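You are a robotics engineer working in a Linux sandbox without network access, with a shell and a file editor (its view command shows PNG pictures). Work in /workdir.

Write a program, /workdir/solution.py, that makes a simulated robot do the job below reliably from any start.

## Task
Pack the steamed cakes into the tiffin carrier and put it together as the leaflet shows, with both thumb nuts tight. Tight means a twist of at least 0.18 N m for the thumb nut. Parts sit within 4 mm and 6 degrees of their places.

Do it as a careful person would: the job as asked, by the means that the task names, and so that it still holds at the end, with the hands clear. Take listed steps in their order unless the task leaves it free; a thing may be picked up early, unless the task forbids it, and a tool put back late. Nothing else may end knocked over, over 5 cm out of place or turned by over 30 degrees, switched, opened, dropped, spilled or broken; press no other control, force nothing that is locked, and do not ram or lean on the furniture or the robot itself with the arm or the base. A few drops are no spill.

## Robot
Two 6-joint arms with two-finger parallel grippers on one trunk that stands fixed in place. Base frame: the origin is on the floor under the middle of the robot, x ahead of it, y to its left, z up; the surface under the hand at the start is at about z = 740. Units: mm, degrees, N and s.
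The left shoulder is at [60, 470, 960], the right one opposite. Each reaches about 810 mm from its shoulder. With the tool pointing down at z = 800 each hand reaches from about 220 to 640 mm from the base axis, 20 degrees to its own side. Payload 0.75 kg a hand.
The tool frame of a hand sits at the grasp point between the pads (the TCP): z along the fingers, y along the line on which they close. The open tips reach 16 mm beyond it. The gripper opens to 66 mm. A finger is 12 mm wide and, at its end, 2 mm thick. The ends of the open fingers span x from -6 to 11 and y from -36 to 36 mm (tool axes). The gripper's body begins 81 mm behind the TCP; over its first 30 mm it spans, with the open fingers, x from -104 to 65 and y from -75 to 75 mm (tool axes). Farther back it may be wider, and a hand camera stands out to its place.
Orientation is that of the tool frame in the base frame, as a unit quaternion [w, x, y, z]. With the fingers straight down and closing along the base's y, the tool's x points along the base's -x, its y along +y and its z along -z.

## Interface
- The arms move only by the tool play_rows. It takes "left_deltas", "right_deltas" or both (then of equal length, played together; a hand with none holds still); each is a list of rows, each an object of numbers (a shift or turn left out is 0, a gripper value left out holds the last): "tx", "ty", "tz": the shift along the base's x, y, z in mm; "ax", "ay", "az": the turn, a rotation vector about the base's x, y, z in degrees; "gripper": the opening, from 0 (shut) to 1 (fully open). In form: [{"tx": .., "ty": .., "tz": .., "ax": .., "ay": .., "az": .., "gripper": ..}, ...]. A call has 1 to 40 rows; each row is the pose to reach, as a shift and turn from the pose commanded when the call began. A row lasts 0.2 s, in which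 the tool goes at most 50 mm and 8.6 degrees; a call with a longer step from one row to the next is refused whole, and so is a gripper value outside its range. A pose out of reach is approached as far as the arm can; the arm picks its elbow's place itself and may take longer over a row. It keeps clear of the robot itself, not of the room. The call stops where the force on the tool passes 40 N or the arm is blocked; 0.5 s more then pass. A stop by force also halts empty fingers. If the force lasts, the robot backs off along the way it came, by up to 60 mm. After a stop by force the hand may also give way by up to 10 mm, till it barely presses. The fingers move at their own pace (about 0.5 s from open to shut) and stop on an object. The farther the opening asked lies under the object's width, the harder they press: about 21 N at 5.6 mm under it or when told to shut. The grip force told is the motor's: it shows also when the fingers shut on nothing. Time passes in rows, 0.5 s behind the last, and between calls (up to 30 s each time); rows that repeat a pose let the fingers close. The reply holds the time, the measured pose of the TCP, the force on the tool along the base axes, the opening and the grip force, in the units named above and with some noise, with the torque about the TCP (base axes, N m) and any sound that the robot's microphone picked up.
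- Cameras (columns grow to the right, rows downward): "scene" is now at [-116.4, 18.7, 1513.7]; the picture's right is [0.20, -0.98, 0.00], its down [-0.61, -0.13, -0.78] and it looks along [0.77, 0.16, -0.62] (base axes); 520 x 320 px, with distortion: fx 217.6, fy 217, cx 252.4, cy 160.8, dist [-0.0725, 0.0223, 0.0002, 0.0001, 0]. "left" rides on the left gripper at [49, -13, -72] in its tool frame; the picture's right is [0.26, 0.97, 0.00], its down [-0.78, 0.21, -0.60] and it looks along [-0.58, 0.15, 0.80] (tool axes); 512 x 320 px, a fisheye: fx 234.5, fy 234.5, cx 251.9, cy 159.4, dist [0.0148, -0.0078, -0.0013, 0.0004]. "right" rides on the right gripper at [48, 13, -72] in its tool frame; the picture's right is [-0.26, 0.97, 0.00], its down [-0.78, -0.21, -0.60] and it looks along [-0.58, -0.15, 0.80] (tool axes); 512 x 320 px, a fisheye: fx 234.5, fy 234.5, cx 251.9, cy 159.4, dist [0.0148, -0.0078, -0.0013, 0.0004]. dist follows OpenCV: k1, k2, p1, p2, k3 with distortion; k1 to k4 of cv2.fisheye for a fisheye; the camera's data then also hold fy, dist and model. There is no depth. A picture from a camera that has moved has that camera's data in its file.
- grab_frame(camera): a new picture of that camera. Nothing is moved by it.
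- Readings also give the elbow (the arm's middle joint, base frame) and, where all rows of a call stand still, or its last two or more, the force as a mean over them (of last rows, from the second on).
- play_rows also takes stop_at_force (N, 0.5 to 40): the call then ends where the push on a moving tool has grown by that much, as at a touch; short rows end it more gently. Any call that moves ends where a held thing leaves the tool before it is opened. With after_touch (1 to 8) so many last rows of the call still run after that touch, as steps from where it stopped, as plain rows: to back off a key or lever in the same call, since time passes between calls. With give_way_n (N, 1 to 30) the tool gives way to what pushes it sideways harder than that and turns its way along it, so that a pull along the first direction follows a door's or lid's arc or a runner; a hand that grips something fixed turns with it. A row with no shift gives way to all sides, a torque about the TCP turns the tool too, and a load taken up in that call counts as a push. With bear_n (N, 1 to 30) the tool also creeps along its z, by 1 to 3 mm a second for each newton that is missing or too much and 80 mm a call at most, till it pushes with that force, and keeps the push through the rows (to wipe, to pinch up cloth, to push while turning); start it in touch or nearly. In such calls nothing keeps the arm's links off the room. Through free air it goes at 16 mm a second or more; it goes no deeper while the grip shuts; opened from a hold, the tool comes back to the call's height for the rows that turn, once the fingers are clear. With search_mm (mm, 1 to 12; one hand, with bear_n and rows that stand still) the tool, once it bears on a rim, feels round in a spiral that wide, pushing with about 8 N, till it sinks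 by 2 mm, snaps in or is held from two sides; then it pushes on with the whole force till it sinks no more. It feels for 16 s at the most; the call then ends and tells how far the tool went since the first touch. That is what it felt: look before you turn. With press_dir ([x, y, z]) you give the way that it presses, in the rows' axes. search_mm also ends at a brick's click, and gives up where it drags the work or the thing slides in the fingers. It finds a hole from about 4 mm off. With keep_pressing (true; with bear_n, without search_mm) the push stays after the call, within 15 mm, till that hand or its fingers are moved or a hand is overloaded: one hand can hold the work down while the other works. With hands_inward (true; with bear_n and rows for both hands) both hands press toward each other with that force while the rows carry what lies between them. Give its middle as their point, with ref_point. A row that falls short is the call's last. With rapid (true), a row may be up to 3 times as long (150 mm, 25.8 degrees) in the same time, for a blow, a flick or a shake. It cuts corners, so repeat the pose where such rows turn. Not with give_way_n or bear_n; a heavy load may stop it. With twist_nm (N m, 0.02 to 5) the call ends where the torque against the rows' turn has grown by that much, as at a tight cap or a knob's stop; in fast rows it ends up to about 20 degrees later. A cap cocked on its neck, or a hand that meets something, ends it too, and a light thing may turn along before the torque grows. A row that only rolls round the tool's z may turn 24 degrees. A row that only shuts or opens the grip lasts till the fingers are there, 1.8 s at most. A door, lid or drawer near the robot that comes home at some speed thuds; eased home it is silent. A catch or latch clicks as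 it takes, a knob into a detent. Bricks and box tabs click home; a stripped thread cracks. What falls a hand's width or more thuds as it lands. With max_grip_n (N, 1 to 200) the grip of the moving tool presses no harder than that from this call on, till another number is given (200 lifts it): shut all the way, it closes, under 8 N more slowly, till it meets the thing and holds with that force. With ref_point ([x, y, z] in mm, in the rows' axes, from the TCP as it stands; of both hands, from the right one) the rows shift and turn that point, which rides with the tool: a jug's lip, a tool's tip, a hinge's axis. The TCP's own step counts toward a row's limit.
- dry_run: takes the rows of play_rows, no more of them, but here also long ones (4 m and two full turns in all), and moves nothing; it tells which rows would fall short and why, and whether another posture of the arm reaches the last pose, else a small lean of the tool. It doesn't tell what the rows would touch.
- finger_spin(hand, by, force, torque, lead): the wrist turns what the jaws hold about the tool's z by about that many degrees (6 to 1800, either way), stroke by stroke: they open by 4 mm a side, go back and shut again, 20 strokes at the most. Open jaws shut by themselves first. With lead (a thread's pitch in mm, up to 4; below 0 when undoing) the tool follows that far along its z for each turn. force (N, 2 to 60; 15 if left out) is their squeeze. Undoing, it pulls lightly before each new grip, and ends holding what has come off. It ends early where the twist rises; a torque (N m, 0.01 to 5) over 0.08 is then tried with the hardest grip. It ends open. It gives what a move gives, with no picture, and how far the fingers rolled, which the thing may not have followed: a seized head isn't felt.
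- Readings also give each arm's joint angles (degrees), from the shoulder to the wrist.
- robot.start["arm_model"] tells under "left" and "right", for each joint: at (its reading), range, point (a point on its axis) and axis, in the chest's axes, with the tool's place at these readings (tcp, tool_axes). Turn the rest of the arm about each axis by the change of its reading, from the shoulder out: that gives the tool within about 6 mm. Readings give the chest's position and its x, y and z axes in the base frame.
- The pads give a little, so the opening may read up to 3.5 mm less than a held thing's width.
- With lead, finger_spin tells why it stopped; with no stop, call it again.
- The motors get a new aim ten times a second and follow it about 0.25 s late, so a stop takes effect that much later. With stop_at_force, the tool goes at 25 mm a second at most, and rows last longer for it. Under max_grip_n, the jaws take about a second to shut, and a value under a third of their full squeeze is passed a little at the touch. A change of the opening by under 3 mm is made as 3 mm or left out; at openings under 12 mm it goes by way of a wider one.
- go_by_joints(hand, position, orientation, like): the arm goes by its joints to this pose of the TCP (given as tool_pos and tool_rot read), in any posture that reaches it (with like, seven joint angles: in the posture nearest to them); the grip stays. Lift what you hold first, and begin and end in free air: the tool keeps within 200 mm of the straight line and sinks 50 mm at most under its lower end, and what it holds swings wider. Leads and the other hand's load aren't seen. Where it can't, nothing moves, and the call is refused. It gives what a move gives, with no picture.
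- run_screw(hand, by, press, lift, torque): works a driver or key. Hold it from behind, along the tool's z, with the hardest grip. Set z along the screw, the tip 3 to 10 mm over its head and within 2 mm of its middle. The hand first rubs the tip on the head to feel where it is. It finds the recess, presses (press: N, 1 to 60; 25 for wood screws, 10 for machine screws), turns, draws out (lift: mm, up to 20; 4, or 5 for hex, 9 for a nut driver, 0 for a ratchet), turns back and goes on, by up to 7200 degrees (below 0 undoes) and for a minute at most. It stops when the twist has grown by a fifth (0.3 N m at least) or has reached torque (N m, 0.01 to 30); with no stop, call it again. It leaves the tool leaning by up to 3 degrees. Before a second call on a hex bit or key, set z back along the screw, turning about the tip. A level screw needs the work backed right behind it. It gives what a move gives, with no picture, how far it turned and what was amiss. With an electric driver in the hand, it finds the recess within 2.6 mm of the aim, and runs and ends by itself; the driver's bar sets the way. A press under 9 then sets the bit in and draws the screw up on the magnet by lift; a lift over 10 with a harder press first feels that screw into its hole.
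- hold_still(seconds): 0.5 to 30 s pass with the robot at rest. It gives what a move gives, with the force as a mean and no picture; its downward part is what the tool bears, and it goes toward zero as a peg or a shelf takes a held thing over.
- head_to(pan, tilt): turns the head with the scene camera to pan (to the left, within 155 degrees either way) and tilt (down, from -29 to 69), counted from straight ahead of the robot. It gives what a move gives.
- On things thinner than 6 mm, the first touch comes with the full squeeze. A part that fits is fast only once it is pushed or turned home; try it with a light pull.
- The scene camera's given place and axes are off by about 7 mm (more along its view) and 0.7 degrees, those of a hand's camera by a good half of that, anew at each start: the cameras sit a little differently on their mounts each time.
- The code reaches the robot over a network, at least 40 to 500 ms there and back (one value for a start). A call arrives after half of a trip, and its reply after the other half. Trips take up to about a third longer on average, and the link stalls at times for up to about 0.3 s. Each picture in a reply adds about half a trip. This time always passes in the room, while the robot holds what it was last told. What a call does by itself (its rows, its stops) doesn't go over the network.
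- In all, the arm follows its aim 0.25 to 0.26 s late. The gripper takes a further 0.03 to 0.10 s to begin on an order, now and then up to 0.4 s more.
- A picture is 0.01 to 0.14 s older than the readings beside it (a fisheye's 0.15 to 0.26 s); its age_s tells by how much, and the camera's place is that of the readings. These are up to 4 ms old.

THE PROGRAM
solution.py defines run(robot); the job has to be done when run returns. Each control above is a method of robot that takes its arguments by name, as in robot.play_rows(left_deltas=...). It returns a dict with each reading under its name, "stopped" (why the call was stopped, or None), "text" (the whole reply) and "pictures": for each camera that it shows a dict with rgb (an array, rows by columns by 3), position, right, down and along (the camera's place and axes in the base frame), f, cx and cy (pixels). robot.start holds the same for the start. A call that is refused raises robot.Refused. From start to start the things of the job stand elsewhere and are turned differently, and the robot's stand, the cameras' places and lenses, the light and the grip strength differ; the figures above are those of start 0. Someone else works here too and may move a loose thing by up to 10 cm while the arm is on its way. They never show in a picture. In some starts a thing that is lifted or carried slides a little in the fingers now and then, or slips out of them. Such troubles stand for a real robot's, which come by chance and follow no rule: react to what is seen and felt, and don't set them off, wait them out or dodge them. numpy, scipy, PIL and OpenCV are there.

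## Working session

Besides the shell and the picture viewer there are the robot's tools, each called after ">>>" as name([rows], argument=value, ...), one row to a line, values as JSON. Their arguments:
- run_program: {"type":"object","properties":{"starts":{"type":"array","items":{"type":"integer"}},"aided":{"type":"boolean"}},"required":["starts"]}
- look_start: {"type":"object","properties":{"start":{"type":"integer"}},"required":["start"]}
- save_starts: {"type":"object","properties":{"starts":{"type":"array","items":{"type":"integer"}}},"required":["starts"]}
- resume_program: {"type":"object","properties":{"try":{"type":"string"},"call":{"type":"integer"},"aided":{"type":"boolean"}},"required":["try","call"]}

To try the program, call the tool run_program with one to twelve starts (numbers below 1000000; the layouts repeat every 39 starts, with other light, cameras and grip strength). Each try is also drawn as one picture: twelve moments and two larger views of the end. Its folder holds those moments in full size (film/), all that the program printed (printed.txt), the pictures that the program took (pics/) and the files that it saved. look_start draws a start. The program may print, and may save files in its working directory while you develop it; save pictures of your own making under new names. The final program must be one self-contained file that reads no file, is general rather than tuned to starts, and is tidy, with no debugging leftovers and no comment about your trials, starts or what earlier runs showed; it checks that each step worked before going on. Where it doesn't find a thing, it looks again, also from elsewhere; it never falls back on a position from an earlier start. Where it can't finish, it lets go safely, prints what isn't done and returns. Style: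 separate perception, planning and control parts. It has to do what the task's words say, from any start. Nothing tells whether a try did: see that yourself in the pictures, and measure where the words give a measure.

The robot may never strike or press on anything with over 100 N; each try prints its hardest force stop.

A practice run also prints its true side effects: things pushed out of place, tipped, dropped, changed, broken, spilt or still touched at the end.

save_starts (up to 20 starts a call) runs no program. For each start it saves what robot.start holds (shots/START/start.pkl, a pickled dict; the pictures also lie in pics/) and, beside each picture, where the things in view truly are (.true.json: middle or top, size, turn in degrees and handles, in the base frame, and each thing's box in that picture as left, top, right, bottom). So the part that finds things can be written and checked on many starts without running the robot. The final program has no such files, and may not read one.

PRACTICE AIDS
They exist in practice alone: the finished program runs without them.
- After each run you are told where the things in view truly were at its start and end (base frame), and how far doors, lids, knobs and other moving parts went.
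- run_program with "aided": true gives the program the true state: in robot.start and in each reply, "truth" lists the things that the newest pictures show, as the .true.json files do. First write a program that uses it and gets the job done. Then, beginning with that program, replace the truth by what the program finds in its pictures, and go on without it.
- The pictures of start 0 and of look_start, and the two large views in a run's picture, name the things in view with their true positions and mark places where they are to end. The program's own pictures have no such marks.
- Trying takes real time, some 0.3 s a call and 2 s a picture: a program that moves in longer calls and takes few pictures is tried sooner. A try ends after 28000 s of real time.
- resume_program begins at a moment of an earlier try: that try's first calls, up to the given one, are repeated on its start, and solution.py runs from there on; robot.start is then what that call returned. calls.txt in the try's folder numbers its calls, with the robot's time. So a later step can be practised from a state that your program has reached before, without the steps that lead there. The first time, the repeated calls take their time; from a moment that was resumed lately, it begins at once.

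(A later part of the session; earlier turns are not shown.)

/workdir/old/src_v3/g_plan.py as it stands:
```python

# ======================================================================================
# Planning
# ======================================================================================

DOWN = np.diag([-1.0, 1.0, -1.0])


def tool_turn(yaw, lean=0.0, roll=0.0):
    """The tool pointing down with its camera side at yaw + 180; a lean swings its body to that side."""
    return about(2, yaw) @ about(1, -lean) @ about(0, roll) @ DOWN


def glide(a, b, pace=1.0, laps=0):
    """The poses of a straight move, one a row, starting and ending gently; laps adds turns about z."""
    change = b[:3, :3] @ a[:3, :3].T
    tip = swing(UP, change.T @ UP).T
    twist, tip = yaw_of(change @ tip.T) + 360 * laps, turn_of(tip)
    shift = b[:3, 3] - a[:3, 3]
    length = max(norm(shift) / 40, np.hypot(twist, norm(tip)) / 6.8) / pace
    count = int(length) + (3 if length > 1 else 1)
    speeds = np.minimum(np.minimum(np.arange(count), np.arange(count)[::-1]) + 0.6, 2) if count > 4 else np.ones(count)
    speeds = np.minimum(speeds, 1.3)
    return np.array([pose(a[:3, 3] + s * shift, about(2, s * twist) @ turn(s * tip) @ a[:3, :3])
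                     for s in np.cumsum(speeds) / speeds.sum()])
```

```bash
cd /workdir && ls && wc -l src/*.py dev/*.py && cat dev/mk.sh dev/rs.sh && cat src/i_skills.py
```

```text
dev
old
pics
runs
shots
solution.py
src
start0
v
   172 src/a_geom.py
   120 src/b_solids.py
    80 src/c_shapes.py
   209 src/d_view.py
   225 src/e_belief.py
   284 src/f_scene.py
   411 src/g_plan.py
   143 src/h_control.py
   409 src/i_skills.py
    53 dev/ba.py
    60 dev/base.py
    90 dev/debug.py
    22 dev/e1.py
    64 dev/fake.py
    41 dev/fitfinger.py
    52 dev/fitfinger2.py
    35 dev/full.py
    16 dev/jr.py
    30 dev/kin.py
    28 dev/lay.py
    34 dev/learncol.py
    11 dev/lib.py
    11 dev/mont.py
    13 dev/om.py
    10 dev/replay.py
    19 dev/sag.py
    34 dev/sag2.py
    35 dev/sag3.py
    44 dev/shapes0.py
    10 dev/t1.py
    11 dev/t2.py
     7 dev/t3.py
    15 dev/t4.py
    16 dev/t5.py
     3 dev/t6.py
    12 dev/t7.py
     8 dev/tr.py
     7 dev/up.py
    25 dev/x1.py
    36 dev/x2.py
    37 dev/x3.py
    70 dev/x4.py
    19 dev/x5.py
  3031 total
#!/bin/bash
cd /workdir; cat src/*.py "$@" > solution.py
#!/bin/bash
# rs.sh run_dir call [experiment.py] : builds a solution that resumes from a checkpoint
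cd /workdir; python3 -c "
import base64,zlib
print('RESUME='+repr(base64.b64encode(zlib.compress(open('runs/$1/ck$2.pkl','rb').read()))))" > /tmp/resume.py
dev/mk.sh dev/debug.py /tmp/resume.py dev/full.py $3


class Hands:
    """The skills: looking for things, taking them, setting them down, and turning the nuts."""

    def __init__(self, rig, scene, planner):
        self.rig, self.scene, self.planner, self.belief = rig, scene, planner, rig.belief

    def go(self, arm, target, gap=None):
        """Takes a clear way to a pose, after the other arm has made room."""
        other = self.rig.other(arm)
        if abs(other.pose[1, 3] - target[1, 3]) < 330 or abs(other.pose[1, 3]) < 330 and other.pose[2, 3] < 970:
            self.rest(other)
        self.travel(arm, target, gap)

    def travel(self, arm, target, gap=None):
        way = clear_way(self.scene, arm, target, max(gap or 0, arm.gap))
        if way is None:
            raise Trouble(f"there is no clear way for the {arm.name} arm")
        arm.follow(way, gap)

    def rest(self, arm):
        if arm.miss(self.planner.rest_pose(arm)) > 40:
            self.travel(arm, self.planner.rest_pose(arm))

    def view(self, point, *focus, height=985, arms=None, whim=0.0):
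        """Looks at a point from above; tells whether the things in focus showed."""
        arm, at = self.planner.viewpoint(point, height, arms, whim)
        if arm is None:
            return False
        self.go(arm, at)
        return self.scene.look(arm, *focus)

    def survey(self):
        """Looks the board over with both hands."""
        for arm, places in zip(self.rig.arms, ((-70, -310), (130, 340))):
            for x in places:
                self.view(apply(self.scene.board.pose, (x, 0, 0)), height=1000, arms=[arm])

    def search(self, wanted):
        """Looks from more and more places, first where the wanted things last were, until one of them is found."""
        grid = itertools.product((-450, -300, -150, 0, 150, 300, 450), (-110, 100), [0])
        points = apply(self.scene.board.pose, list(grid))
        last = wanted[0].place
        if last.any():
            points = [last, *sorted(points, key=lambda point: norm(point - last))]
        for whim in (1, 5):
            for point in points:
                if any(thing.found for thing in wanted):
                    return
                self.view(point, whim=whim, arms=[arm for arm in self.rig.arms if arm.held is None])
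        raise Trouble(f"a {wanted[0].kind} is nowhere to be seen")

    def take(self, arm, thing, grasp):
        """Grips a thing with the tool at that pose in its frame; tells False if it was not as planned for."""
        grip, planned = GRIPS[thing.family], steady_pose(thing) @ grasp
        self.go(arm, planned @ BACK_OFF, grip.opening)
        self.belief.loosen(thing, thing.spread(1.5, yaw=1) if thing.parent is None else thing.spread(0.3))
        if not self.scene.inspect(arm, thing):
            self.scene.forget(thing)
            raise Trouble(f"the {thing.kind} is not where it was")
        target = steady_pose(thing) @ grasp
        change = step_between(planned, target)
        if norm(change[:3]) > 14 or norm(change[3:]) > 9:
            return False
        arm.follow(np.concatenate([glide(arm.pose, target @ pose((0, 0, -30)), 0.5),
                                   glide(target @ pose((0, 0, -30)), target, 0.4)]))
        arm.settle(target, 1.8)
        arm.grip(0, grip.force)
        if not grip.least < arm.gap < grip.most:
            arm.grip(grip.opening)
            arm.move(arm.pose @ BACK_OFF, 0.5)
            raise Trouble(f"the fingers missed the {thing.kind}")
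        if thing.small:
            thing.local = pose(thing.local[:3, 3], thing.local @ inverse(thing.pose) @ target @ inverse(self.unspun(grasp)))
        self.belief.attach(thing, arm.hand)
        self.belief.loosen(thing, thing.spread(1.2, 1.2, 2, 2))
        arm.held = thing
        return True

    @staticmethod
    def unspun(grasp):
        """The same grasp of a round thing, in a frame whose y runs along the closing of the fingers."""
        return pose(rotation=about(2, 90 - bearing(grasp[:3, 1]))) @ grasp

    def pick(self, transfer, thing):
        arm = transfer.arm
        if self.take(arm, thing, transfer.grasp):
            arm.move(raised(arm.pose, LIFT), 0.5)
            self.check_hold(arm)

    def check_hold(self, arm, *others):
        """Makes sure by feel and by eye that the thing is still in the fingers, and finds how it sits there."""
        thing = arm.held
        if arm.gap < GRIPS[thing.family].least:
            raise Trouble(f"the {thing.kind} slipped out")
        self.belief.loosen(thing, thing.spread(0.2, 0.2, 0.3, 0.3))
        self.scene.look(arm, *others, thing)
        for other in others:
            if self.scene.belied(other):
                raise Trouble(f"the {other.kind} is not where it was")

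    def aim(self, arm, goal, height):
        """The tool pose that puts the held thing that high over a goal."""
        return raised(goal, height) @ inverse(arm.held.local)

    def release(self, arm, parent=None):
        thing = arm.held
        arm.grip(GRIPS[thing.family].release)
        self.belief.attach(thing, parent)
        arm.held = None

    def withdraw(self, arm, height):
        arm.move(raised(arm.pose, height), 0.5)

    def set_down(self, transfer, thing):
        """Parks the held thing on the board."""
        arm, goal = transfer.arm, transfer.goal
        self.go(arm, self.aim(arm, goal, LIFT))
        self.check_hold(arm)
        if not np.isfinite(strain(arm, self.aim(arm, goal, 0))) or arm.miss(self.aim(arm, goal, LIFT)) > 25:
            return
        arm.move(self.aim(arm, goal, 5), 0.4)
        arm.move(self.aim(arm, goal, 0.5), 0.15)
        self.release(arm)
        lying = tilt_of(goal) > 45
        at = thing.pose if lying else flat_pose(*thing.place[:2], BOARD_Z, yaw_of(thing.pose))
        self.belief.put(thing, at, thing.spread(4, 2, 10) if lying else thing.spread(3, yaw=2))
        self.withdraw(arm, 45)
        if not self.scene.inspect(arm, thing):
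            self.scene.forget(thing)

    def fit(self, transfer, thing):
        """Brings the held thing to its seat and lets go."""
        arm, seat = transfer.arm, transfer.seat
        local = inverse(seat.parent.pose) @ transfer.goal
        entry, hover = entry_height(thing, seat), hover_height(thing, seat)

        def aim(height):
            return self.aim(arm, seat.parent.pose @ local, height)

        def look_at(height):
            self.check_hold(arm, self.scene.frame)
            return arm.miss(aim(height)) < 20 and np.isfinite(strain(arm, aim(height)))

        self.go(arm, aim(hover))
        if not look_at(hover):
            return
        if thing.family == "cake":
            arm.move(aim(entry + 6), 0.5)
            if not look_at(entry + 6):
                return
            arm.move(aim(12), 0.4)
            look_at(12)
            arm.settle(aim(12), 1.5)
            arm.move(aim(1), 0.15)
        else:
            arm.follow(np.concatenate([glide(arm.pose, aim(hover - 5), 0.5), glide(aim(hover - 5), aim(entry + 7), 0.4)]))
            self.thread(arm, aim, entry, look_at)
            if thing.family != "nut":
                arm.move(aim(5), 0.3)
                look_at(5)
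                arm.move(aim(0), 0.15)
        self.release(arm, seat.parent)
        if thing.family != "nut":
            self.belief.put(thing, local, thing.spread(1.2, 1, 1.5, 0.7), seat.parent)
            self.withdraw(arm, 40)

    def thread(self, arm, aim, entry, look_at):
        """Gets the holes of the held thing over the tips of the rods."""
        depth = 5 if arm.held.family == "nut" else 9
        for attempt in range(6):
            if not look_at(entry + 7):
                raise Trouble(f"the {arm.held.kind} shifted in the fingers")
            wobble = np.r_[self.planner.rng.normal(0, 0.5 * (attempt > 1), 2), 0]
            arm.settle(shifted(aim(entry + 5), wobble), 0.9)
            target = shifted(aim(entry - depth), wobble)
            arm.move(target, 0.12)
            short = arm.pose[2, 3] - target[2, 3]
            look_at(entry - depth)
            self.note(arm, aim(entry - depth), short)
            miss = step_between(aim(entry - depth), arm.pose)
            if miss[2] < 0.55 * depth and norm(miss[3:5]) < 2.2:
                return
            self.withdraw(arm, entry + 8 - (arm.pose[2, 3] - aim(0)[2, 3]))
        raise Trouble(f"the {arm.held.kind} does not go on the rods")

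    def note(self, *details):
        pass

    def haul(self, pan, site):
        """Slides the frame to a site by the pan that sits on it."""
        arm, frame = self.rig.left, self.scene.frame
        grasp = self.planner.haul_grasp(pan, site)
        if grasp is None:
            raise Trouble("the frame is out of reach")
        local = pan.local
        if not self.take(arm, pan, grasp):
            return
        for _ in range(6):
            step = step_between(frame.pose, site)
            length = max(norm(step[:3]) / 80, norm(step[3:]) / 20)
            if length < 0.1:
                break
            way = glide(frame.pose, moved(frame.pose, step / max(length, 1)), 0.3)
            self.belief.attach(frame, arm.hand)
            try:
                arm.follow(raised(way, 2.5) @ local @ inverse(pan.local))
            finally:
                self.belief.put(frame, flat_pose(*frame.place[:2], BOARD_Z, yaw_of(frame.pose)), frame.spread(3, yaw=3))
            self.check_hold(arm, frame)
        arm.move(self.aim(arm, frame.pose @ local, 0), 0.15)
        self.release(arm, frame)
        self.belief.put(pan, local, pan.spread(1.2, 1, 1.5, 0.7), frame)
        self.withdraw(arm, 40)
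        self.scene.look(arm, frame, pan)

    def centre_on(self, arm, nut):
        """Looks at the nut on its rod and brings the open fingers to the start of a stroke; gives its angle."""
        self.belief.loosen(nut, nut.spread(0.3, 1.5))
        if not self.scene.look(arm, self.scene.frame, nut):
            raise Trouble("the nut does not show on its rod")
        start, angle = self.planner.stroke(nut)
        back = arm.joints_for(start)[5] - arm.linkage.joints[5]
        arm.roll(back * arm.chain.sign[5])
        arm.settle(start, 1.2)
        return angle

    def screw(self, nut, seat):
        """Runs a nut down its rod, stroke by stroke, and tightens it."""
        arm, release = self.rig.left, GRIPS["nut"].release
        for _ in range(60):
            angle = self.centre_on(arm, nut)
            arm.grip(0, 12)
            stopped = arm.roll(angle, twist_nm=0.15)
            self.note_stroke(arm, nut, seat, angle, stopped)
            if stopped and nut.local[2, 3] - seat.local[2, 3] < 1.5:
                break
            arm.grip(release)
        else:
            raise Trouble("the nut does not run down")
        self.tighten(arm, nut, seat)
        arm.grip(release)
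        self.withdraw(arm, 50)

    def tighten(self, arm, nut, seat):
        for _ in range(3):
            arm.grip(GRIPS["nut"].release)
            angle = self.centre_on(arm, nut)
            arm.grip(0)
            stopped = arm.roll(min(angle, 100), 2.5, twist_nm=0.26)
            self.note_stroke(arm, nut, seat, angle, stopped)

    def note_stroke(self, *details):
        pass

    def recover(self):
        """After a trouble: notes what has left the fingers, and backs the hands away a little."""
        for arm in self.rig.arms:
            thing = arm.held
            if thing is not None:
                arm.grip(0, GRIPS[thing.family].force)
                if arm.gap < GRIPS[thing.family].least:
                    arm.held = None
                    self.scene.forget(thing)
                    arm.grip(GRIPS[thing.family].release)


# ======================================================================================
# The job
# ======================================================================================

class Job:
    """The steps of the leaflet, each checked before the next."""

    def __init__(self, robot):
        self.rig = Rig(robot)
        self.scene = Scene(self.rig)
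        self.planner = Planner(self.scene)
        self.hands = Hands(self.rig, self.scene, self.planner)
        self.fitted = []

    def steps(self):
        """What is to be done, in words and as a function."""
        frame, scene = self.scene.frame, self.scene
        yield "find the things", self.find_things
        for level, (pan, cake) in enumerate(zip(PANS, CAKES)):
            seat = Seat(frame, pose((BASE_TOP + level * PAN_HEIGHT) * UP))
            yield f"put the {pan} on the frame", functools.partial(self.install, pan, seat)
            tray = next(thing for thing in scene.stock if thing.kind == pan)
            if level == 0:
                yield "bring the frame within reach", functools.partial(self.bring_near, tray)
            for side in SIDES:
                seat = Seat(tray, pose((side * SEAT, 0, PLATE)))
                yield f"put a {cake} in the {pan}", functools.partial(self.install, cake, seat)
        top = BASE_TOP + len(PANS) * PAN_HEIGHT
        for level, kind in enumerate(("cover", "handle")):
            yield f"put the {kind} on", functools.partial(self.install, kind, Seat(frame, pose((top + level * PLATE) * UP)))
        for side in SIDES:
            seat = Seat(frame, pose((side * SPAN, 0, top + 2 * PLATE)))
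            yield "screw a thumb nut on tight", functools.partial(self.install, "nut", seat)

    def find_things(self):
        start = self.rig.robot.start
        picture = start["pictures"]["scene"]
        for pan in (10, 30, -10, 0):
            if self.scene.find_board(picture):
                break
            self.rig.call("head_to", pan=pan, tilt=45)
            picture = self.rig.picture("scene")
        else:
            raise Trouble("the work board is nowhere to be seen")
        for arm in self.rig.arms:
            self.scene.find_mount(arm, start["pictures"][arm.name])
        for arm in self.rig.arms:
            self.scene.look(arm, picture=start["pictures"][arm.name])
        self.hands.survey()
        for thing in self.scene.missing:
            self.hands.search([thing])

    def persist(self, attempt, tries):
        """Repeats an attempt until it tells that the step is done."""
        last = Trouble("too many tries")
        for _ in range(tries):
            try:
                if attempt():
                    return
            except (Trouble, self.rig.robot.Refused) as trouble:
                print(f"Trying again: {trouble}")
                last = trouble
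                self.hands.recover()
        raise Trouble(last)

    def next_thing(self, kind):
        """The thing of that kind that is in hand, or else nearest to the fitting arm."""
        loose = [thing for thing in self.scene.stock if thing.kind == kind and thing not in self.fitted]
        self.hands.search(loose)
        return min((thing for thing in loose if thing.found),
                   key=lambda thing: (thing.parent is None, norm(thing.place - self.rig.left.chain.shoulder)))

    def advance(self, thing, seat=None, keep_out=np.zeros((0, 2))):
        """Picks the thing up, or puts it down if it is in hand."""
        transfer = self.planner.transfer(thing, seat, keep_out)
        if transfer is None:
            raise Trouble(f"no hand can move the {thing.kind}")
        if transfer.arm.held is None:
            self.hands.pick(transfer, thing)
        elif transfer.seat is None:
            self.hands.set_down(transfer, thing)
        else:
            self.hands.fit(transfer, thing)

    def install(self, kind, seat):
        def attempt():
            thing = self.next_thing(kind)
            if thing.parent is not seat.parent:
                self.advance(thing, seat)
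                return False
            if kind == "nut":
                self.hands.screw(thing, seat)
            if not self.sits_right(thing, seat):
                self.rig.belief.attach(thing, None)
                raise Trouble(f"the {kind} does not sit right")
            self.fitted.append(thing)
            return True

        self.persist(attempt, 24)

    def sits_right(self, thing, seat):
        shown = self.scene.look(self.rig.left, self.scene.frame, thing)
        shown = shown or self.hands.view(thing.place, self.scene.frame, thing, arms=[self.rig.left])
        return shown and norm(thing.local[:3, 3] - seat.local[:3, 3]) < 3.5 and tilt_of(thing.local) < 5

    def bring_near(self, pan):
        """Slides the frame to where the wrist can turn upright over both rods, clearing the way first."""
        fixed = []

        def attempt():
            held = [arm.held for arm in self.rig.arms if arm.held]
            if not held:
                self.site, self.blockers, self.ground = self.planner.site(fixed)
            if norm(step_between(self.scene.frame.pose, self.site)) < 1:
                return True
            for thing in held or self.blockers:
                if not held and self.planner.transfer(thing, keep_out=self.ground) is None:
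                    fixed.append(thing)
                else:
                    self.advance(thing, keep_out=self.ground)
                return False
            self.hands.haul(pan, self.site)
            return False

        self.persist(attempt, 24)

    def finish(self):
        for arm in self.rig.arms:
            self.hands.rest(arm)


def run(robot):
    job = Job(robot)
    steps = list(job.steps())
    for index, (words, step) in enumerate(steps):
        try:
            step()
        except (Trouble, robot.Refused) as trouble:
            print(f"Stopped: {trouble}. Not done: " + "; ".join(words for words, _ in steps[index:]) + ".")
            break
    job.finish()
```

```bash
cd /workdir && cat src/h_control.py && cat src/g_plan.py
```

```text
# ======================================================================================
# Control
# ======================================================================================

class Trouble(Exception):
    """A step did not work out."""


def row(step):
    return dict(zip(("tx", "ty", "tz", "ax", "ay", "az"), map(float, step)))


class Arm:
    """One arm: its estimated true pose, and moves that make up for the sag and friction of its joints."""

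    SOFTNESS = np.array([0.0, 0.174, 0.16, 0.96, 0.96, 0.0])    # how far each joint sags for the lever of the arm's weight
    FRICTION = np.array([0.25, 0.0, 0.12, 0.13, 0.15, 0.22])    # how far it trails its aim
    DRAG = np.array([0.0, 0.58, 0.42, 0.0, 0.0, 0.0])           # how much more, as a share of its sag
    DRIFT = np.array([0.8, 0.8, 0.8, 0.15, 0.15, 0.15])         # what the joints' errors do not explain
    FULL_GAP = 66.0

    def __init__(self, rig, name):
        self.rig, self.name, belief, start = rig, name, rig.belief, rig.robot.start
        self.chain = Chain(np.add(start["chest position"], start["arm_model"][name]["point"][1]))
        usual = pose(self.chain.shoulder * [1, 0.4, 0] + [350, 0, 850], DOWN)
        errors = np.linalg.solve(self.chain.jacobian(self.chain.joints(usual)), np.diag([4, 4, 3, 3, 3, 3]))
        self.linkage = belief.add(Linkage(self.chain), errors)
        self.hand = belief.add(Node(np.eye(4), self.linkage), self.DRIFT)
        self.gap, self.held = self.FULL_GAP, None
        self.update(start)
        self.aim = self.linkage.joints      # where the joints would rest without friction
        self.told_mount = inverse(self.linkage.read) @ camera_pose(start["pictures"][name])
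        self.camera = belief.add(Node(self.told_mount, self.hand), [3, 3, 3.5, 0.2, 0.2, 0.2])

    @property
    def pose(self):
        return self.hand.pose

    def update(self, reply):
        joints = np.delete(reply[self.name + "_joint angles"], 2)
        w, *xyz = reply[self.name + "_tool_rot"]
        if self.linkage.joints is not None:
            share = np.exp(-norm((joints - self.linkage.joints) / [40, 40, 60, 80, 80, 200]))
            self.hand.local = moved(np.eye(4), share * step_between(np.eye(4), self.hand.local))
            self.rig.belief.fade(self.hand, share)
            self.rig.belief.loosen(self.hand, self.DRIFT * np.sqrt(1 - share ** 2))
        self.linkage.joints = joints
        self.linkage.read = pose(reply[self.name + "_tool_pos"], Rotation.from_quat([*xyz, w]).as_matrix())
        self.gap = reply[self.name + "_finger_gap"]

    def joints_for(self, poses):
        """The joint readings at which the tool truly has these poses."""
        return self.chain.joints(np.asarray(poses) @ inverse(self.hand.local)) - self.linkage.local

    def sag(self, joints):
        """How far the arm's weight bends each joint."""
        _, elbow, wrist, tcp = self.chain.links(joints[..., None, :] + np.vstack([np.zeros(6), 0.1 * np.eye(6)]))
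        height = (0.27 * elbow + 0.67 * wrist + 0.06 * tcp)[..., 2]
        return self.SOFTNESS * (height[..., :1] - height[..., 1:]) / 0.1

    def command(self, joints):
        """The pose to be commanded for the joints to rest at these readings."""
        return self.chain.tool(joints - self.sag(joints))

    def play(self, rows, **options):
        stopped = self.rig.call("play_rows", **{self.name + "_deltas": rows}, **options)["stopped"]
        if stopped:
            self.aim = self.linkage.joints
        return stopped

    def follow(self, poses, gap=None):
        """Goes through the poses, one a row, pushing each joint a little ahead the way it moves."""
        joints = np.vstack([self.linkage.joints, self.joints_for(poses)])
        friction = self.FRICTION + self.DRAG * np.abs(self.sag(joints))
        push = np.tile(self.aim - joints[0], (len(joints), 1))
        for k in range(1, len(joints)):
            push[k] = np.clip(push[k - 1] + 8 * (joints[k] - joints[k - 1]), -friction[k], friction[k])
        aims = np.vstack([joints + push, joints[-1] + push[-1], joints[-1]])
        shifts, turns = step_sizes(self.command(aims))
        parts = (np.maximum(shifts / 48, turns / 8.3) + 1).astype(int)
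        aims = np.vstack([aims[0]] + [np.linspace(a, b, count + 1)[1:] for a, b, count in zip(aims, aims[1:], parts)])
        commands = self.command(aims)
        origin, rows = commands[0], []
        for index in range(1, len(aims)):
            step = step_between(origin, commands[index])
            rows.append(row(step) if gap is None else {**row(step), "gripper": gap / self.FULL_GAP})
            if len(rows) == 40 or norm(step[3:]) > 160 or index == len(aims) - 1:
                stopped = self.play(rows)
                if stopped:
                    raise Trouble(f"the {self.name} arm was stopped: {stopped}")
                self.aim, origin, rows = aims[index], commands[index], []
        self.aim = self.aim + 0.4 * (self.linkage.joints - self.aim)

    def move(self, target, pace=1.0):
        """Goes straight to a nearby pose."""
        self.follow(glide(self.pose, target, pace))

    def miss(self, target):
        """How far the tool is from a pose, in mm, with the height counting less and a degree as 1.5 mm."""
        return norm(step_between(self.pose, target) * [1, 1, 0.3, 0.7, 0.7, 1.5])

    def settle(self, target, within, tries=2):
        """Goes to a nearby pose, and corrects what is amiss until it is that near."""
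        for _ in range(tries):
            if self.miss(target) > within:
                self.move(target, 0.4)

    def roll(self, angle, step=23, **options):
        """Turns the last joint alone; tells why it stopped early, if it did."""
        count = int(np.ceil(abs(angle) / step))
        for chunk in np.array_split(np.arange(count), int(max(abs(angle) // 165, count // 40)) + 1):
            axis = self.command(self.aim)[:3, 2] * angle / count
            stopped = self.play([row(np.r_[0, 0, 0, axis * (k + 1)]) for k in range(len(chunk))], **options)
            if stopped:
                return stopped
            self.aim = np.r_[self.aim[:5], self.linkage.joints[5]]
        return None

    def grip(self, gap, force=200):
        self.play([{"gripper": gap / self.FULL_GAP}] * 2, max_grip_n=force)


class Rig:
    """The robot, with the belief about its arms kept up to date."""

    def __init__(self, robot):
        self.robot, self.belief = robot, Belief()
        self.left, self.right = self.arms = Arm(self, "left"), Arm(self, "right")
        self.reply = robot.start

    def other(self, arm):
        return self.right if arm is self.left else self.left

    def call(self, control, **arguments):
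        self.reply = getattr(self.robot, control)(**arguments)
        for arm in self.arms:
            arm.update(self.reply)
        return self.reply

    def picture(self, name):
        return self.robot.grab_frame(camera=name)["pictures"][name]



# ======================================================================================
# Planning: grasps, free space, ways, and where to put things down
# ======================================================================================

DOWN = np.diag([-1.0, 1.0, -1.0])
BACK_OFF = pose((0, 0, -45))        # from a grasp to where the hand takes its last look
LIFT = 30.0
NUT_GRASP_HEIGHT = 21.5
MOST_LEAN = 46.0

Grip = namedtuple("Grip", "opening release least most force")
GRIPS = {"pan": Grip(30, 20, 1, 9, 200), "cover": Grip(46, 34, 15, 24, 200), "handle": Grip(42, 30, 11, 20, 200),
         "nut": Grip(46, 34, 21, 28, 200), "cake": Grip(60, 48, 29, 44, 4)}
Seat = namedtuple("Seat", "parent local")
Transfer = namedtuple("Transfer", "cost arm grasp goal seat")


def tool_turn(yaw, lean=0.0):
    """The tool pointing down with its camera side at yaw + 180; a lean swings its body to that side."""
    return about(2, yaw) @ about(1, -np.asarray(lean)) @ DOWN


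def spun(count):
    """That many poses, turned evenly about z."""
    return pose(rotation=about(2, np.arange(count) * 360 / count))


def grasp_table(family):
    """Tool poses in a thing's own frame, and what each costs when the thing is to be fitted with it.

    Parts with lugs are best held so that the camera sees the holes.
    """
    def at(height, yaw, lean, depth=8, side=3):
        return pose(height * UP, tool_turn(yaw, lean)) @ pose((-side, 0, -depth))

    if family == "pan":
        table = [(pose(PAN_WALL * heading(s * angle) + 42 * UP, tool_turn(s * (angle + 90), lean)),
                  ((angle - 38) / 20) ** 2 + ((lean + 33) / 11) ** 2 + 9 * (s < 0) if angle < 80 and lean < 0 else np.inf)
                 for s in SIDES for angle in (38, 55, 72, 90, 115, 142) for lean in (-42, -30, -15, 0, 25)]
    elif family == "cover":
        table = [(at(15.5, yaw, lean), ((yaw - 90) / 35) ** 2 + ((lean + 15) / 25) ** 2)
                 for yaw in range(0, 180, 15) for lean in (-36, -24, -12, 0, 15, 30)]
    elif family == "handle":
        table = [(at(51, 0, lean), ((lean + 30) / 15) ** 2) for lean in (-42, -32, -22, -10, 0, 15, 30)]
    elif family == "nut":
        table = [(at(9.5, 0, lean, 12, 2 * (lean != 0)), np.inf if lean else 0) for lean in range(-135, 136, 9)]
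    else:
        table = [(at(23, 0, lean), ((lean + 8) / 30) ** 2 if abs(lean) < 45 else np.inf) for lean in range(-132, 133, 11)]
    return tuple(np.array(column) for column in zip(*table))


GRASPS = {family: grasp_table(family) for family in GRIPS}


def steady_pose(thing):
    """The thing's pose; for a round one, without the turn about its own axis that no picture shows."""
    return pose(thing.place, swing(UP, thing.pose[:3, 2])) if thing.small else thing.pose


def entry_height(thing, seat):
    """How far over its seat a thing meets the tips of the rods, or a cake the rim of its pan."""
    if thing.family == "cake":
        return PAN_HEIGHT - PLATE
    return ROD_TOP - seat.local[2, 3] - (PAN_HEIGHT - PLATE) * (thing.family == "pan")


def hover_height(thing, seat):
    """How far over its seat a thing is clear of the carrier."""
    return entry_height(thing, seat) + (PAN_HEIGHT + 10 if thing.family == "pan" else 18)


@functools.lru_cache(maxsize=None)
def hand_points(name, gap):
    """Points on a hand in its tool frame, and how much room each needs besides."""
    fingers = gripper_solids(gap)
    near, far = skin_of(fingers, 4), skin_of(fingers, 9)
    side = -13 if name == "left" else 13
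    body = skin_of([box((-25, 25), (-75, 75), (-111, -81), "robot"), box((-104, -25), (-25, 25), (-150, -100), "robot"),
                    box((25, 65), (side - 20, side + 20), (-111, -60), "robot")], 11)
    points = np.vstack([near[near[:, 2] > -14], far[far[:, 2] <= -14]])
    return np.vstack([points, body]), np.r_[np.zeros(len(points)), np.full(len(body), 4.0)]


@functools.lru_cache(maxsize=None)
def coarse_skin(kind):
    return skin_of(SOLIDS[kind], 7)


class Space:
    """The free space over the table, leaving out one thing and what rides on it."""

    ENOUGH, LIMB = 24.0, 42.0

    def __init__(self, scene, ignored=None):
        self.to_board = inverse(scene.board.pose)
        others = [thing for thing in scene.things[2:] if not thing.rides_on(ignored)]
        self.points = np.vstack([apply(thing.pose, SKINS[thing.kind]) for thing in others] + [np.zeros((1, 3))])
        self.tree = cKDTree(self.points, balanced_tree=False, compact_nodes=False)

    def distance(self, points, within, floor=True):
        """From each point to the nearest thing, the leaflet behind the board, or the floor under it."""
        x, y, z = np.moveaxis(apply(self.to_board, points), -1, 0)
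        result = np.minimum(self.tree.query(points, distance_upper_bound=within)[0], within)
        result = np.minimum(result, np.maximum.reduce([195 - y, np.abs(x) - 340, z - 260]))
        beside = np.maximum(np.abs(x) - BOARD_HALF[0], np.abs(y) - BOARD_HALF[1])
        return np.minimum(result, 1.6 * (z + np.clip(beside - 3, 0, BOARD_Z - TABLE_Z))) if floor else result

    def room(self, arm, poses, gap, load=None):
        """The least clearance of the arm, and of the thing it holds, at each of these tool poses."""
        points, needs = hand_points(arm.name, round(gap))
        if load is not None:
            extra = apply(load.local, coarse_skin(load.kind))
            points, needs = np.vstack([points, extra]), np.r_[needs, np.zeros(len(extra))]
        _, elbow, wrist, tcp = arm.chain.links(arm.chain.joints(poses))
        limb = np.concatenate([np.linspace(elbow, wrist, 9), np.linspace(wrist, (wrist + 1.5 * tcp) / 2.5, 6)[:4]])
        return np.minimum((self.distance(apply(poses, points), self.ENOUGH + 4) - needs).min(-1),
                          self.distance(limb, self.ENOUGH + self.LIMB).min(0) - self.LIMB).clip(None, self.ENOUGH)


def crowding(room):
    """What it costs to work with so little clearance."""
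    return 36 / room - 36 / Space.ENOUGH if room > 2 else np.inf


def strain(arm, poses):
    """What each tool pose costs for being near the ends of the joints' ranges; inf beyond them."""
    joints = arm.joints_for(poses)
    slack = arm.chain.slack(joints)
    lean = 180 - tilt_of(poses)
    cost = 3 * (np.maximum(1 - slack / 20, 0) ** 2).sum(-1) + (joints[..., 3] / 70) ** 2 + (lean / 40) ** 4
    return np.where((slack.min(-1) < 0) | (lean > MOST_LEAN), np.inf, cost)


def travel(arm, poses):
    """A small cost for the time that it takes to get to each pose."""
    return np.abs((arm.joints_for(poses) - arm.linkage.joints) * [2, 2, 2, 1, 1, 1]).max(-1) / 200


def cheapest(bounds, extra, patience=150):
    """The least sum of a bound and its extra cost, and its index; extras are worked out only as needed."""
    best = np.inf, None
    for count, flat in enumerate(np.argsort(bounds, axis=None)[:10 * patience]):
        index = np.unravel_index(flat, bounds.shape)
        if bounds[index] >= best[0] or count > patience and best[1] is not None:
            break
        cost = bounds[index] + extra(*index)
        if cost < best[0]:
            best = cost, index
    return best


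def easing(length):
    """The shares of a move done after each row, for one that would take so many rows at full speed."""
    count = int(length) + (3 if length > 1 else 1)
    speeds = np.minimum(np.minimum(np.arange(count), np.arange(count)[::-1]) + 0.6, 1.3) if count > 4 else np.ones(count)
    return np.cumsum(speeds) / speeds.sum()


def glide(a, b, pace=1.0):
    """The poses of a straight move, one a row."""
    step = step_between(a, b)
    return np.array([moved(a, share * step) for share in easing(max(norm(step[:3]) / 36, norm(step[3:]) / 6.5) / pace)])


def step_sizes(poses):
    """The shift and the turn from each pose to the next."""
    cosine = ((poses[1:, :3, :3] * poses[:-1, :3, :3]).sum((1, 2)) - 1) / 2
    return norm(np.diff(poses[:, :3, 3], axis=0), axis=1), np.degrees(np.arccos(np.clip(cosine, -1, 1)))


def clear_way(scene, arm, target, gap):
    """The poses, one a row, of the lowest way to the target that keeps clear of everything; None if there is none."""
    space, chain, ends = Space(scene, arm.held), arm.chain, np.array([arm.pose, target])
    best = -np.inf, None, None
    for height in [0, *np.arange(ends[:, 2, 3].min() + 30, 1110, 30)]:
        rises = np.maximum(height - ends[:, 2, 3], 0)
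        up, down = (chain.joints(raised(end, np.linspace(0, rise, int(rise / 15) + 1 + (rise > 0))))
                    for end, rise in zip(ends, rises))
        up, down = (leg.clip(np.minimum(chain.LOW, leg[0]), np.maximum(chain.HIGH, leg[0])) for leg in (up, down))
        count = int(np.abs((up[-1] - down[-1]) / [2, 2, 3, 5, 5, 8]).max()) + 2
        joints = np.vstack([up[:-1], np.linspace(up[-1], down[-1], count), down[-2::-1]])
        poses = chain.tool(joints)
        room, (shifts, turns) = space.room(arm, poses, gap, arm.held), step_sizes(poses)
        gone = np.r_[0, np.cumsum(shifts + turns)]
        wanted = np.minimum(np.minimum(room[0] + 0.08 * gone, room[-1] + 0.08 * (gone[-1] - gone)), 22) - 3
        spare = (room - wanted).min()
        if spare > best[0] + 0.5:
            speeds = np.clip(1.5 * np.minimum(room[1:], room[:-1]), 12, 36)
            best = spare, joints, np.r_[0, np.cumsum(np.maximum(shifts / speeds, turns / 6.5) + 1e-6)]
        if spare >= 0:
            break
    spare, joints, rows = best
    if spare < -12:
        return None
    return chain.tool(np.column_stack([np.interp(rows[-1] * easing(rows[-1]), rows, angles) for angles in joints.T]))


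class Mover:
    """Weighs the ways in which one arm can take one thing and set it down."""

    def __init__(self, space, arm, thing, rng):
        self.space, self.arm, self.thing, self.grip = space, arm, thing, GRIPS[thing.family]
        self.spins = spun(24 if thing.small else 2)
        if arm.held is thing:
            self.grasps = self.takes = inverse(thing.local)[None]
            self.fit_costs = self.take_costs = np.zeros(1)
            if thing.family in ("nut", "cake") and 180 - tilt_of(self.grasps[0]) > (4 if thing.family == "nut" else 52):
                self.fit_costs = np.full(1, np.inf)
        else:
            self.grasps, self.fit_costs = GRASPS[thing.family]
            self.take_costs, self.takes = self.weigh_takes(rng)

    def approach_strain(self, poses):
        return np.maximum.reduce([strain(self.arm, p) for p in (poses, poses @ BACK_OFF, raised(poses, LIFT))])

    def weigh_takes(self, rng):
        """For each grasp the cost of taking the thing where it is, and the grasp as it is best turned."""
        takes = self.spins @ self.grasps[:, None]
        poses = steady_pose(self.thing) @ takes
        bounds = self.approach_strain(poses) + travel(self.arm, poses) + (poses[..., 2, 1] / 0.3) ** 2 * self.thing.small
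        bounds += rng.uniform(0, self.thing.failures, bounds.shape)

        def extra(at):
            return crowding(self.space.room(self.arm, np.array([at, at @ pose((0, 0, -22)), at @ BACK_OFF, raised(at, LIFT)]),
                                            self.grip.opening).min())

        found = [cheapest(row, lambda k: extra(options[k]), 8) for row, options in zip(bounds, poses)]
        return np.array([cost for cost, _ in found]), np.array([row[index or 0] for row, (_, index) in zip(takes, found)])

    def column_strain(self, poses, height):
        return np.maximum(strain(self.arm, poses), strain(self.arm, raised(poses, height)))

    def column_crowding(self, at, height):
        heights = np.linspace(0, height ** 0.5, 3 + int(height / 40)) ** 2
        return crowding(self.space.room(self.arm, raised(at, heights), self.grip.release).min())

    def seat_goals(self, seat):
        """The poses in which the thing sits right, and the tool's for each grasp and each of those."""
        goals = seat.parent.pose @ seat.local @ spun(36 if self.thing.small else 2)
        return goals, goals @ self.grasps[:, None]

    def fit(self, seat):
        """The best transfer straight to the seat."""
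        goals, poses = self.seat_goals(seat)
        height = hover_height(self.thing, seat)
        bounds = (self.take_costs + self.fit_costs)[:, None] + self.column_strain(poses, height)
        bounds += travel(self.arm, poses) * (self.arm.held is self.thing)
        cost, index = cheapest(bounds, lambda g, k: self.column_crowding(poses[g, k], height), 300)
        return Transfer(cost, self.arm, self.takes[index[0]], goals[index[1]], seat) if index else None

    def onward_costs(self, rests, seat):
        """Roughly what it would cost to fit the thing from each of these poses."""
        grasps, costs = GRASPS[self.thing.family]
        if seat is not None:
            poses = seat.parent.pose @ seat.local @ self.spins @ grasps[:, None]
            costs = costs + self.column_strain(poses, hover_height(self.thing, seat)).min(1)
        usable = np.isfinite(costs)
        poses = rests[:, None, None] @ (self.spins[::2 if self.thing.small else 1, None] @ grasps[usable])
        costs = (self.approach_strain(poses) + costs[usable]).min((1, 2), initial=np.inf)
        return np.minimum(costs, 25 + np.abs(norm(rests[:, :2, 3] - self.arm.chain.shoulder[:2], axis=1) - 450) / 10)

    def resting_poses(self):
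        """Poses on a flat floor to let the thing go in, with their costs: a tipped thing may be left to rock or lie."""
        tips = {0: 0.0}
        if self.thing.small and (tilt_of(self.thing.pose) > 38 or self.arm.held is self.thing):
            lying = 80 if self.thing.family == "cake" else 90
            tips.update({s * tip: cost for s in SIDES for tip, cost in ((9, 1.5), (18, 5), (lying, 30))})
        poses = pose(rotation=about(1, np.array(list(tips))))
        points = apply(poses, SKINS[self.thing.kind])
        return shifted(poses, -points.mean(1) * [1, 1, 0] - points.min(1) * UP), np.array(list(tips.values()))

    def park(self, spots, spot_costs):
        """The best transfer to one of these upright poses on the board."""
        rests, rest_costs = self.resting_poses()
        usable = np.flatnonzero(np.isfinite(self.take_costs))
        goals = (spots[:, None, None] @ (self.spins[::2 if self.thing.small else 1, None] @ rests)).reshape(-1, 4, 4)
        costs = (spot_costs[:, None, None] + np.zeros((len(goals) // len(spots) // len(rests), 1)) + rest_costs).ravel()
        poses = goals @ self.grasps[usable, None]
        bounds = self.take_costs[usable, None] + costs + self.column_strain(poses, 2 * LIFT)
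        bounds += travel(self.arm, poses) * (self.arm.held is self.thing)
        cost, index = cheapest(bounds, lambda g, k: self.column_crowding(poses[g, k], 2 * LIFT))
        return Transfer(cost, self.arm, self.takes[usable[index[0]]], goals[index[1]], None) if index else None


def free_spots(scene, space, thing, keep_out):
    """Upright poses on the board in which the thing would stand free, and a cost for near neighbours."""
    grid = np.array(list(itertools.product(np.arange(-410, 411, 10.0), np.arange(-150, 151, 10.0), [0])))
    places = apply(scene.board.pose, grid)
    taken = cKDTree(np.vstack([space.points[::3, :2], keep_out]))
    body = {"pan": 64, "cover": 64, "handle": 11, "cake": 22, "nut": 13}[thing.family]
    places = places[(taken.query(places[:, :2])[0] > body + 7) & (scene.inset(places) > min(body + 12, 50))]
    spots = pose(places[:, None], about(2, np.arange(0, 180, 180 if thing.small else 15))).reshape(-1, 4, 4)
    room = taken.query(spots[:, :2, 3])[0] - body
    if not thing.small:
        ends = apply(spots, [(s * x, 0, 0) for s in SIDES for x in (26, 52, 78)])
        room = np.minimum(room, taken.query(ends[..., :2])[0].min(1) - 14)
        room = np.where(scene.inset(ends).min(1) > (5 if thing.family == "handle" else -30), room, 0)
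    return spots[room > 7], 60 / room[room > 7]


class Planner:
    """Decides on the next transfer, on where the frame is to stand, and on where to look from."""

    def __init__(self, scene):
        self.scene, self.arms, self.fitter = scene, scene.rig.arms, scene.rig.left
        self.rng = np.random.default_rng(0)

    def transfer(self, thing, seat=None, keep_out=np.zeros((0, 2))):
        """The next transfer that gets a thing to its seat, by way of a spot on the board if need be.

        Without a seat, it gets the thing away from the keep_out points.
        """
        space = Space(self.scene, thing)
        fitter = Mover(space, self.fitter, thing, self.rng)
        holder = next((arm for arm in self.arms if arm.held is thing), None)
        options = [fitter.fit(seat)] if seat and holder in (None, self.fitter) else []
        if not any(option and option.cost < (30 if holder else 14) for option in options):
            spots, costs = free_spots(self.scene, space, thing, keep_out)
            costs = costs + norm(spots[:, :3, 3] - thing.place, axis=1) / 250 + 3
            for arm in [holder] if holder else self.arms:
                mover = fitter if arm is self.fitter else Mover(space, arm, thing, self.rng)
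                if len(spots) and np.isfinite(mover.take_costs).any():
                    near = self.shortlist(spots, costs, arm)
                    options.append(mover.park(spots[near], costs[near] + fitter.onward_costs(spots[near], seat)))
        return min(filter(None, options), key=lambda option: option.cost, default=None)

    def shortlist(self, spots, costs, arm):
        """The indices of some good spots, well apart, in reach of this arm and of the one that fits things."""
        for user in (arm, self.fitter):
            reach = norm(spots[:, :2, 3] - user.chain.shoulder[:2], axis=1)
            costs = costs + (np.maximum(reach - 540, 0) / 50) ** 2 + (np.maximum(330 - reach, 0) / 50) ** 2
        marks = np.c_[spots[:, :2, 3], 25 * heading(2 * yaw_of(spots))]
        chosen = []
        while len(chosen) < 30 and np.isfinite(costs).any():
            chosen.append(costs.argmin())
            costs = np.where(norm(marks - marks[chosen[-1]], axis=1) < 22, np.inf, costs)
        return chosen

    def site(self, fixed):
        """Where the frame should stand for the fitting arm to turn both nuts.

        Gives that pose, the things in the way there (none of the fixed ones), and the ground it passes over.
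        """
        frame, shoulder = self.scene.frame, self.fitter.chain.shoulder
        steps = np.array(list(itertools.product(np.arange(-195, 61, 15), np.arange(-60, 391, 15), (0, -15, 15, -30, 30))))
        sites = pose(frame.place + steps * [1, 1, 0], about(2, yaw_of(frame.pose) + steps[:, 2]))
        reach = norm(apply(sites, [(s * SPAN, 0, 0) for s in SIDES])[..., :2] - shoulder[:2], axis=2)
        corners = apply(sites, list(itertools.product((-94, 94), (-67, 67), [0])))
        bounds = (np.maximum(reach.max(1) - 525, 0) / 10) ** 2 + (np.maximum(380 - reach.min(1), 0) / 20) ** 2
        bounds += (np.minimum(self.scene.inset(corners).min(1), 0) / 8) ** 2 + (np.minimum(sites[:, 1, 3] - 250, 0) / 40) ** 2
        bounds += 2 * steps.any(1) + norm(steps[:, :2], axis=1) / 120 + (steps[:, 2] / 15) ** 2
        loose = [thing for thing in self.scene.things[2:] if not thing.rides_on(frame)]
        trees = [cKDTree(apply(thing.pose, coarse_skin(thing.kind))[:, :2]) for thing in loose]
        sole = np.array(list(itertools.product(np.linspace(-94, 94, 17), np.linspace(-67, 67, 13), [0])))

        def passage(k):
            ground = apply(glide(frame.pose, sites[k]), sole).reshape(-1, 3)
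            fresh = ground[(np.abs(apply(inverse(frame.pose), ground)[:, :2]) > [97, 70]).any(1), :2]
            return ground[:, :2], [tree.query(fresh, distance_upper_bound=40)[0].min(initial=40) for tree in trees]

        def extra(k):
            return sum((np.inf if thing in fixed else 3 if thing.small else 5) if gap < 12 else 15 / gap - 15 / 40
                       for thing, gap in zip(loose, passage(k)[1]))

        _, index = cheapest(bounds, extra, 600)
        ground, gaps = passage(index)
        return sites[index], [thing for thing, gap in zip(loose, gaps) if gap < 12], ground

    def haul_grasp(self, pan, site):
        """The grasp of the pan on the frame with which the frame is best slid to the site."""
        arm, space = self.fitter, Space(self.scene, pan)
        mover = Mover(space, arm, pan, self.rng)
        beside = Space(self.scene, self.scene.frame)
        poses = np.array([moved(self.scene.frame.pose, share * step_between(self.scene.frame.pose, site))
                          for share in np.linspace(0, 1, 6)]) @ pan.local @ mover.takes[:, None]
        bounds = mover.take_costs + mover.column_strain(poses, 40).max(1) + mover.fit_costs.clip(0, 3)
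        _, index = cheapest(bounds, lambda g: crowding(beside.room(arm, poses[g], GRIPS["pan"].release).min())
                            + mover.column_crowding(pan.pose @ mover.takes[g], 60))
        return None if index is None else mover.takes[index]

    def viewpoint(self, point, height, arms=None, whim=0.0):
        """An arm, and a pose at least that high from which its camera has the point in view."""
        space, best = Space(self.scene), (np.inf, None, None)
        turns = tool_turn(np.arange(0, 360, 20)[:, None, None], np.array([-25, -10, 5, 20])[:, None])
        sights = turns[..., :3, 2] * np.cos(np.radians([8, 22]))[:, None] - turns[..., :3, 0] * np.sin(np.radians([8, 22]))[:, None]
        for arm in arms or self.arms:
            mounts = turns @ arm.told_mount[:3, 3]
            distance = (height + mounts[..., 2] - point[2]) / -sights[..., 2]
            poses = pose(point - distance[..., None] * sights - mounts, turns)
            bounds = strain(arm, poses) + 2 * travel(arm, poses) + distance / 60 + self.rng.uniform(0, whim, distance.shape)
            cost, index = cheapest(bounds, lambda *k: 3 * crowding(space.room(arm, poses[k][None], arm.gap)[0]), 30)
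            if cost < best[0]:
                best = cost, arm, poses[index]
        return best[1:]

    def stroke(self, nut):
        """The tool's pose at the start of the longest clear stroke that screws the nut down, and its angle."""
        arm, space = self.fitter, Space(self.scene, nut)
        middle = pose(nut.place + NUT_GRASP_HEIGHT * UP, tool_turn(bearing(nut.place - arm.chain.shoulder)))
        rolls = np.arange(-150, 151, 10)
        poses = middle @ pose(rotation=about(2, rolls))
        room = space.room(arm, raised(poses, -1), GRIPS["nut"].release)
        clear = room >= min(3.5, np.median(room))
        runs = [list(run) for ok, run in itertools.groupby(range(len(rolls)), clear.__getitem__) if ok]
        longest = max(runs, key=len)
        return poses[longest[0]], rolls[longest[-1]] - rolls[longest[0]]

    def rest_pose(self, arm):
        return pose(arm.chain.shoulder + [270, 0, 70], tool_turn(0))
```

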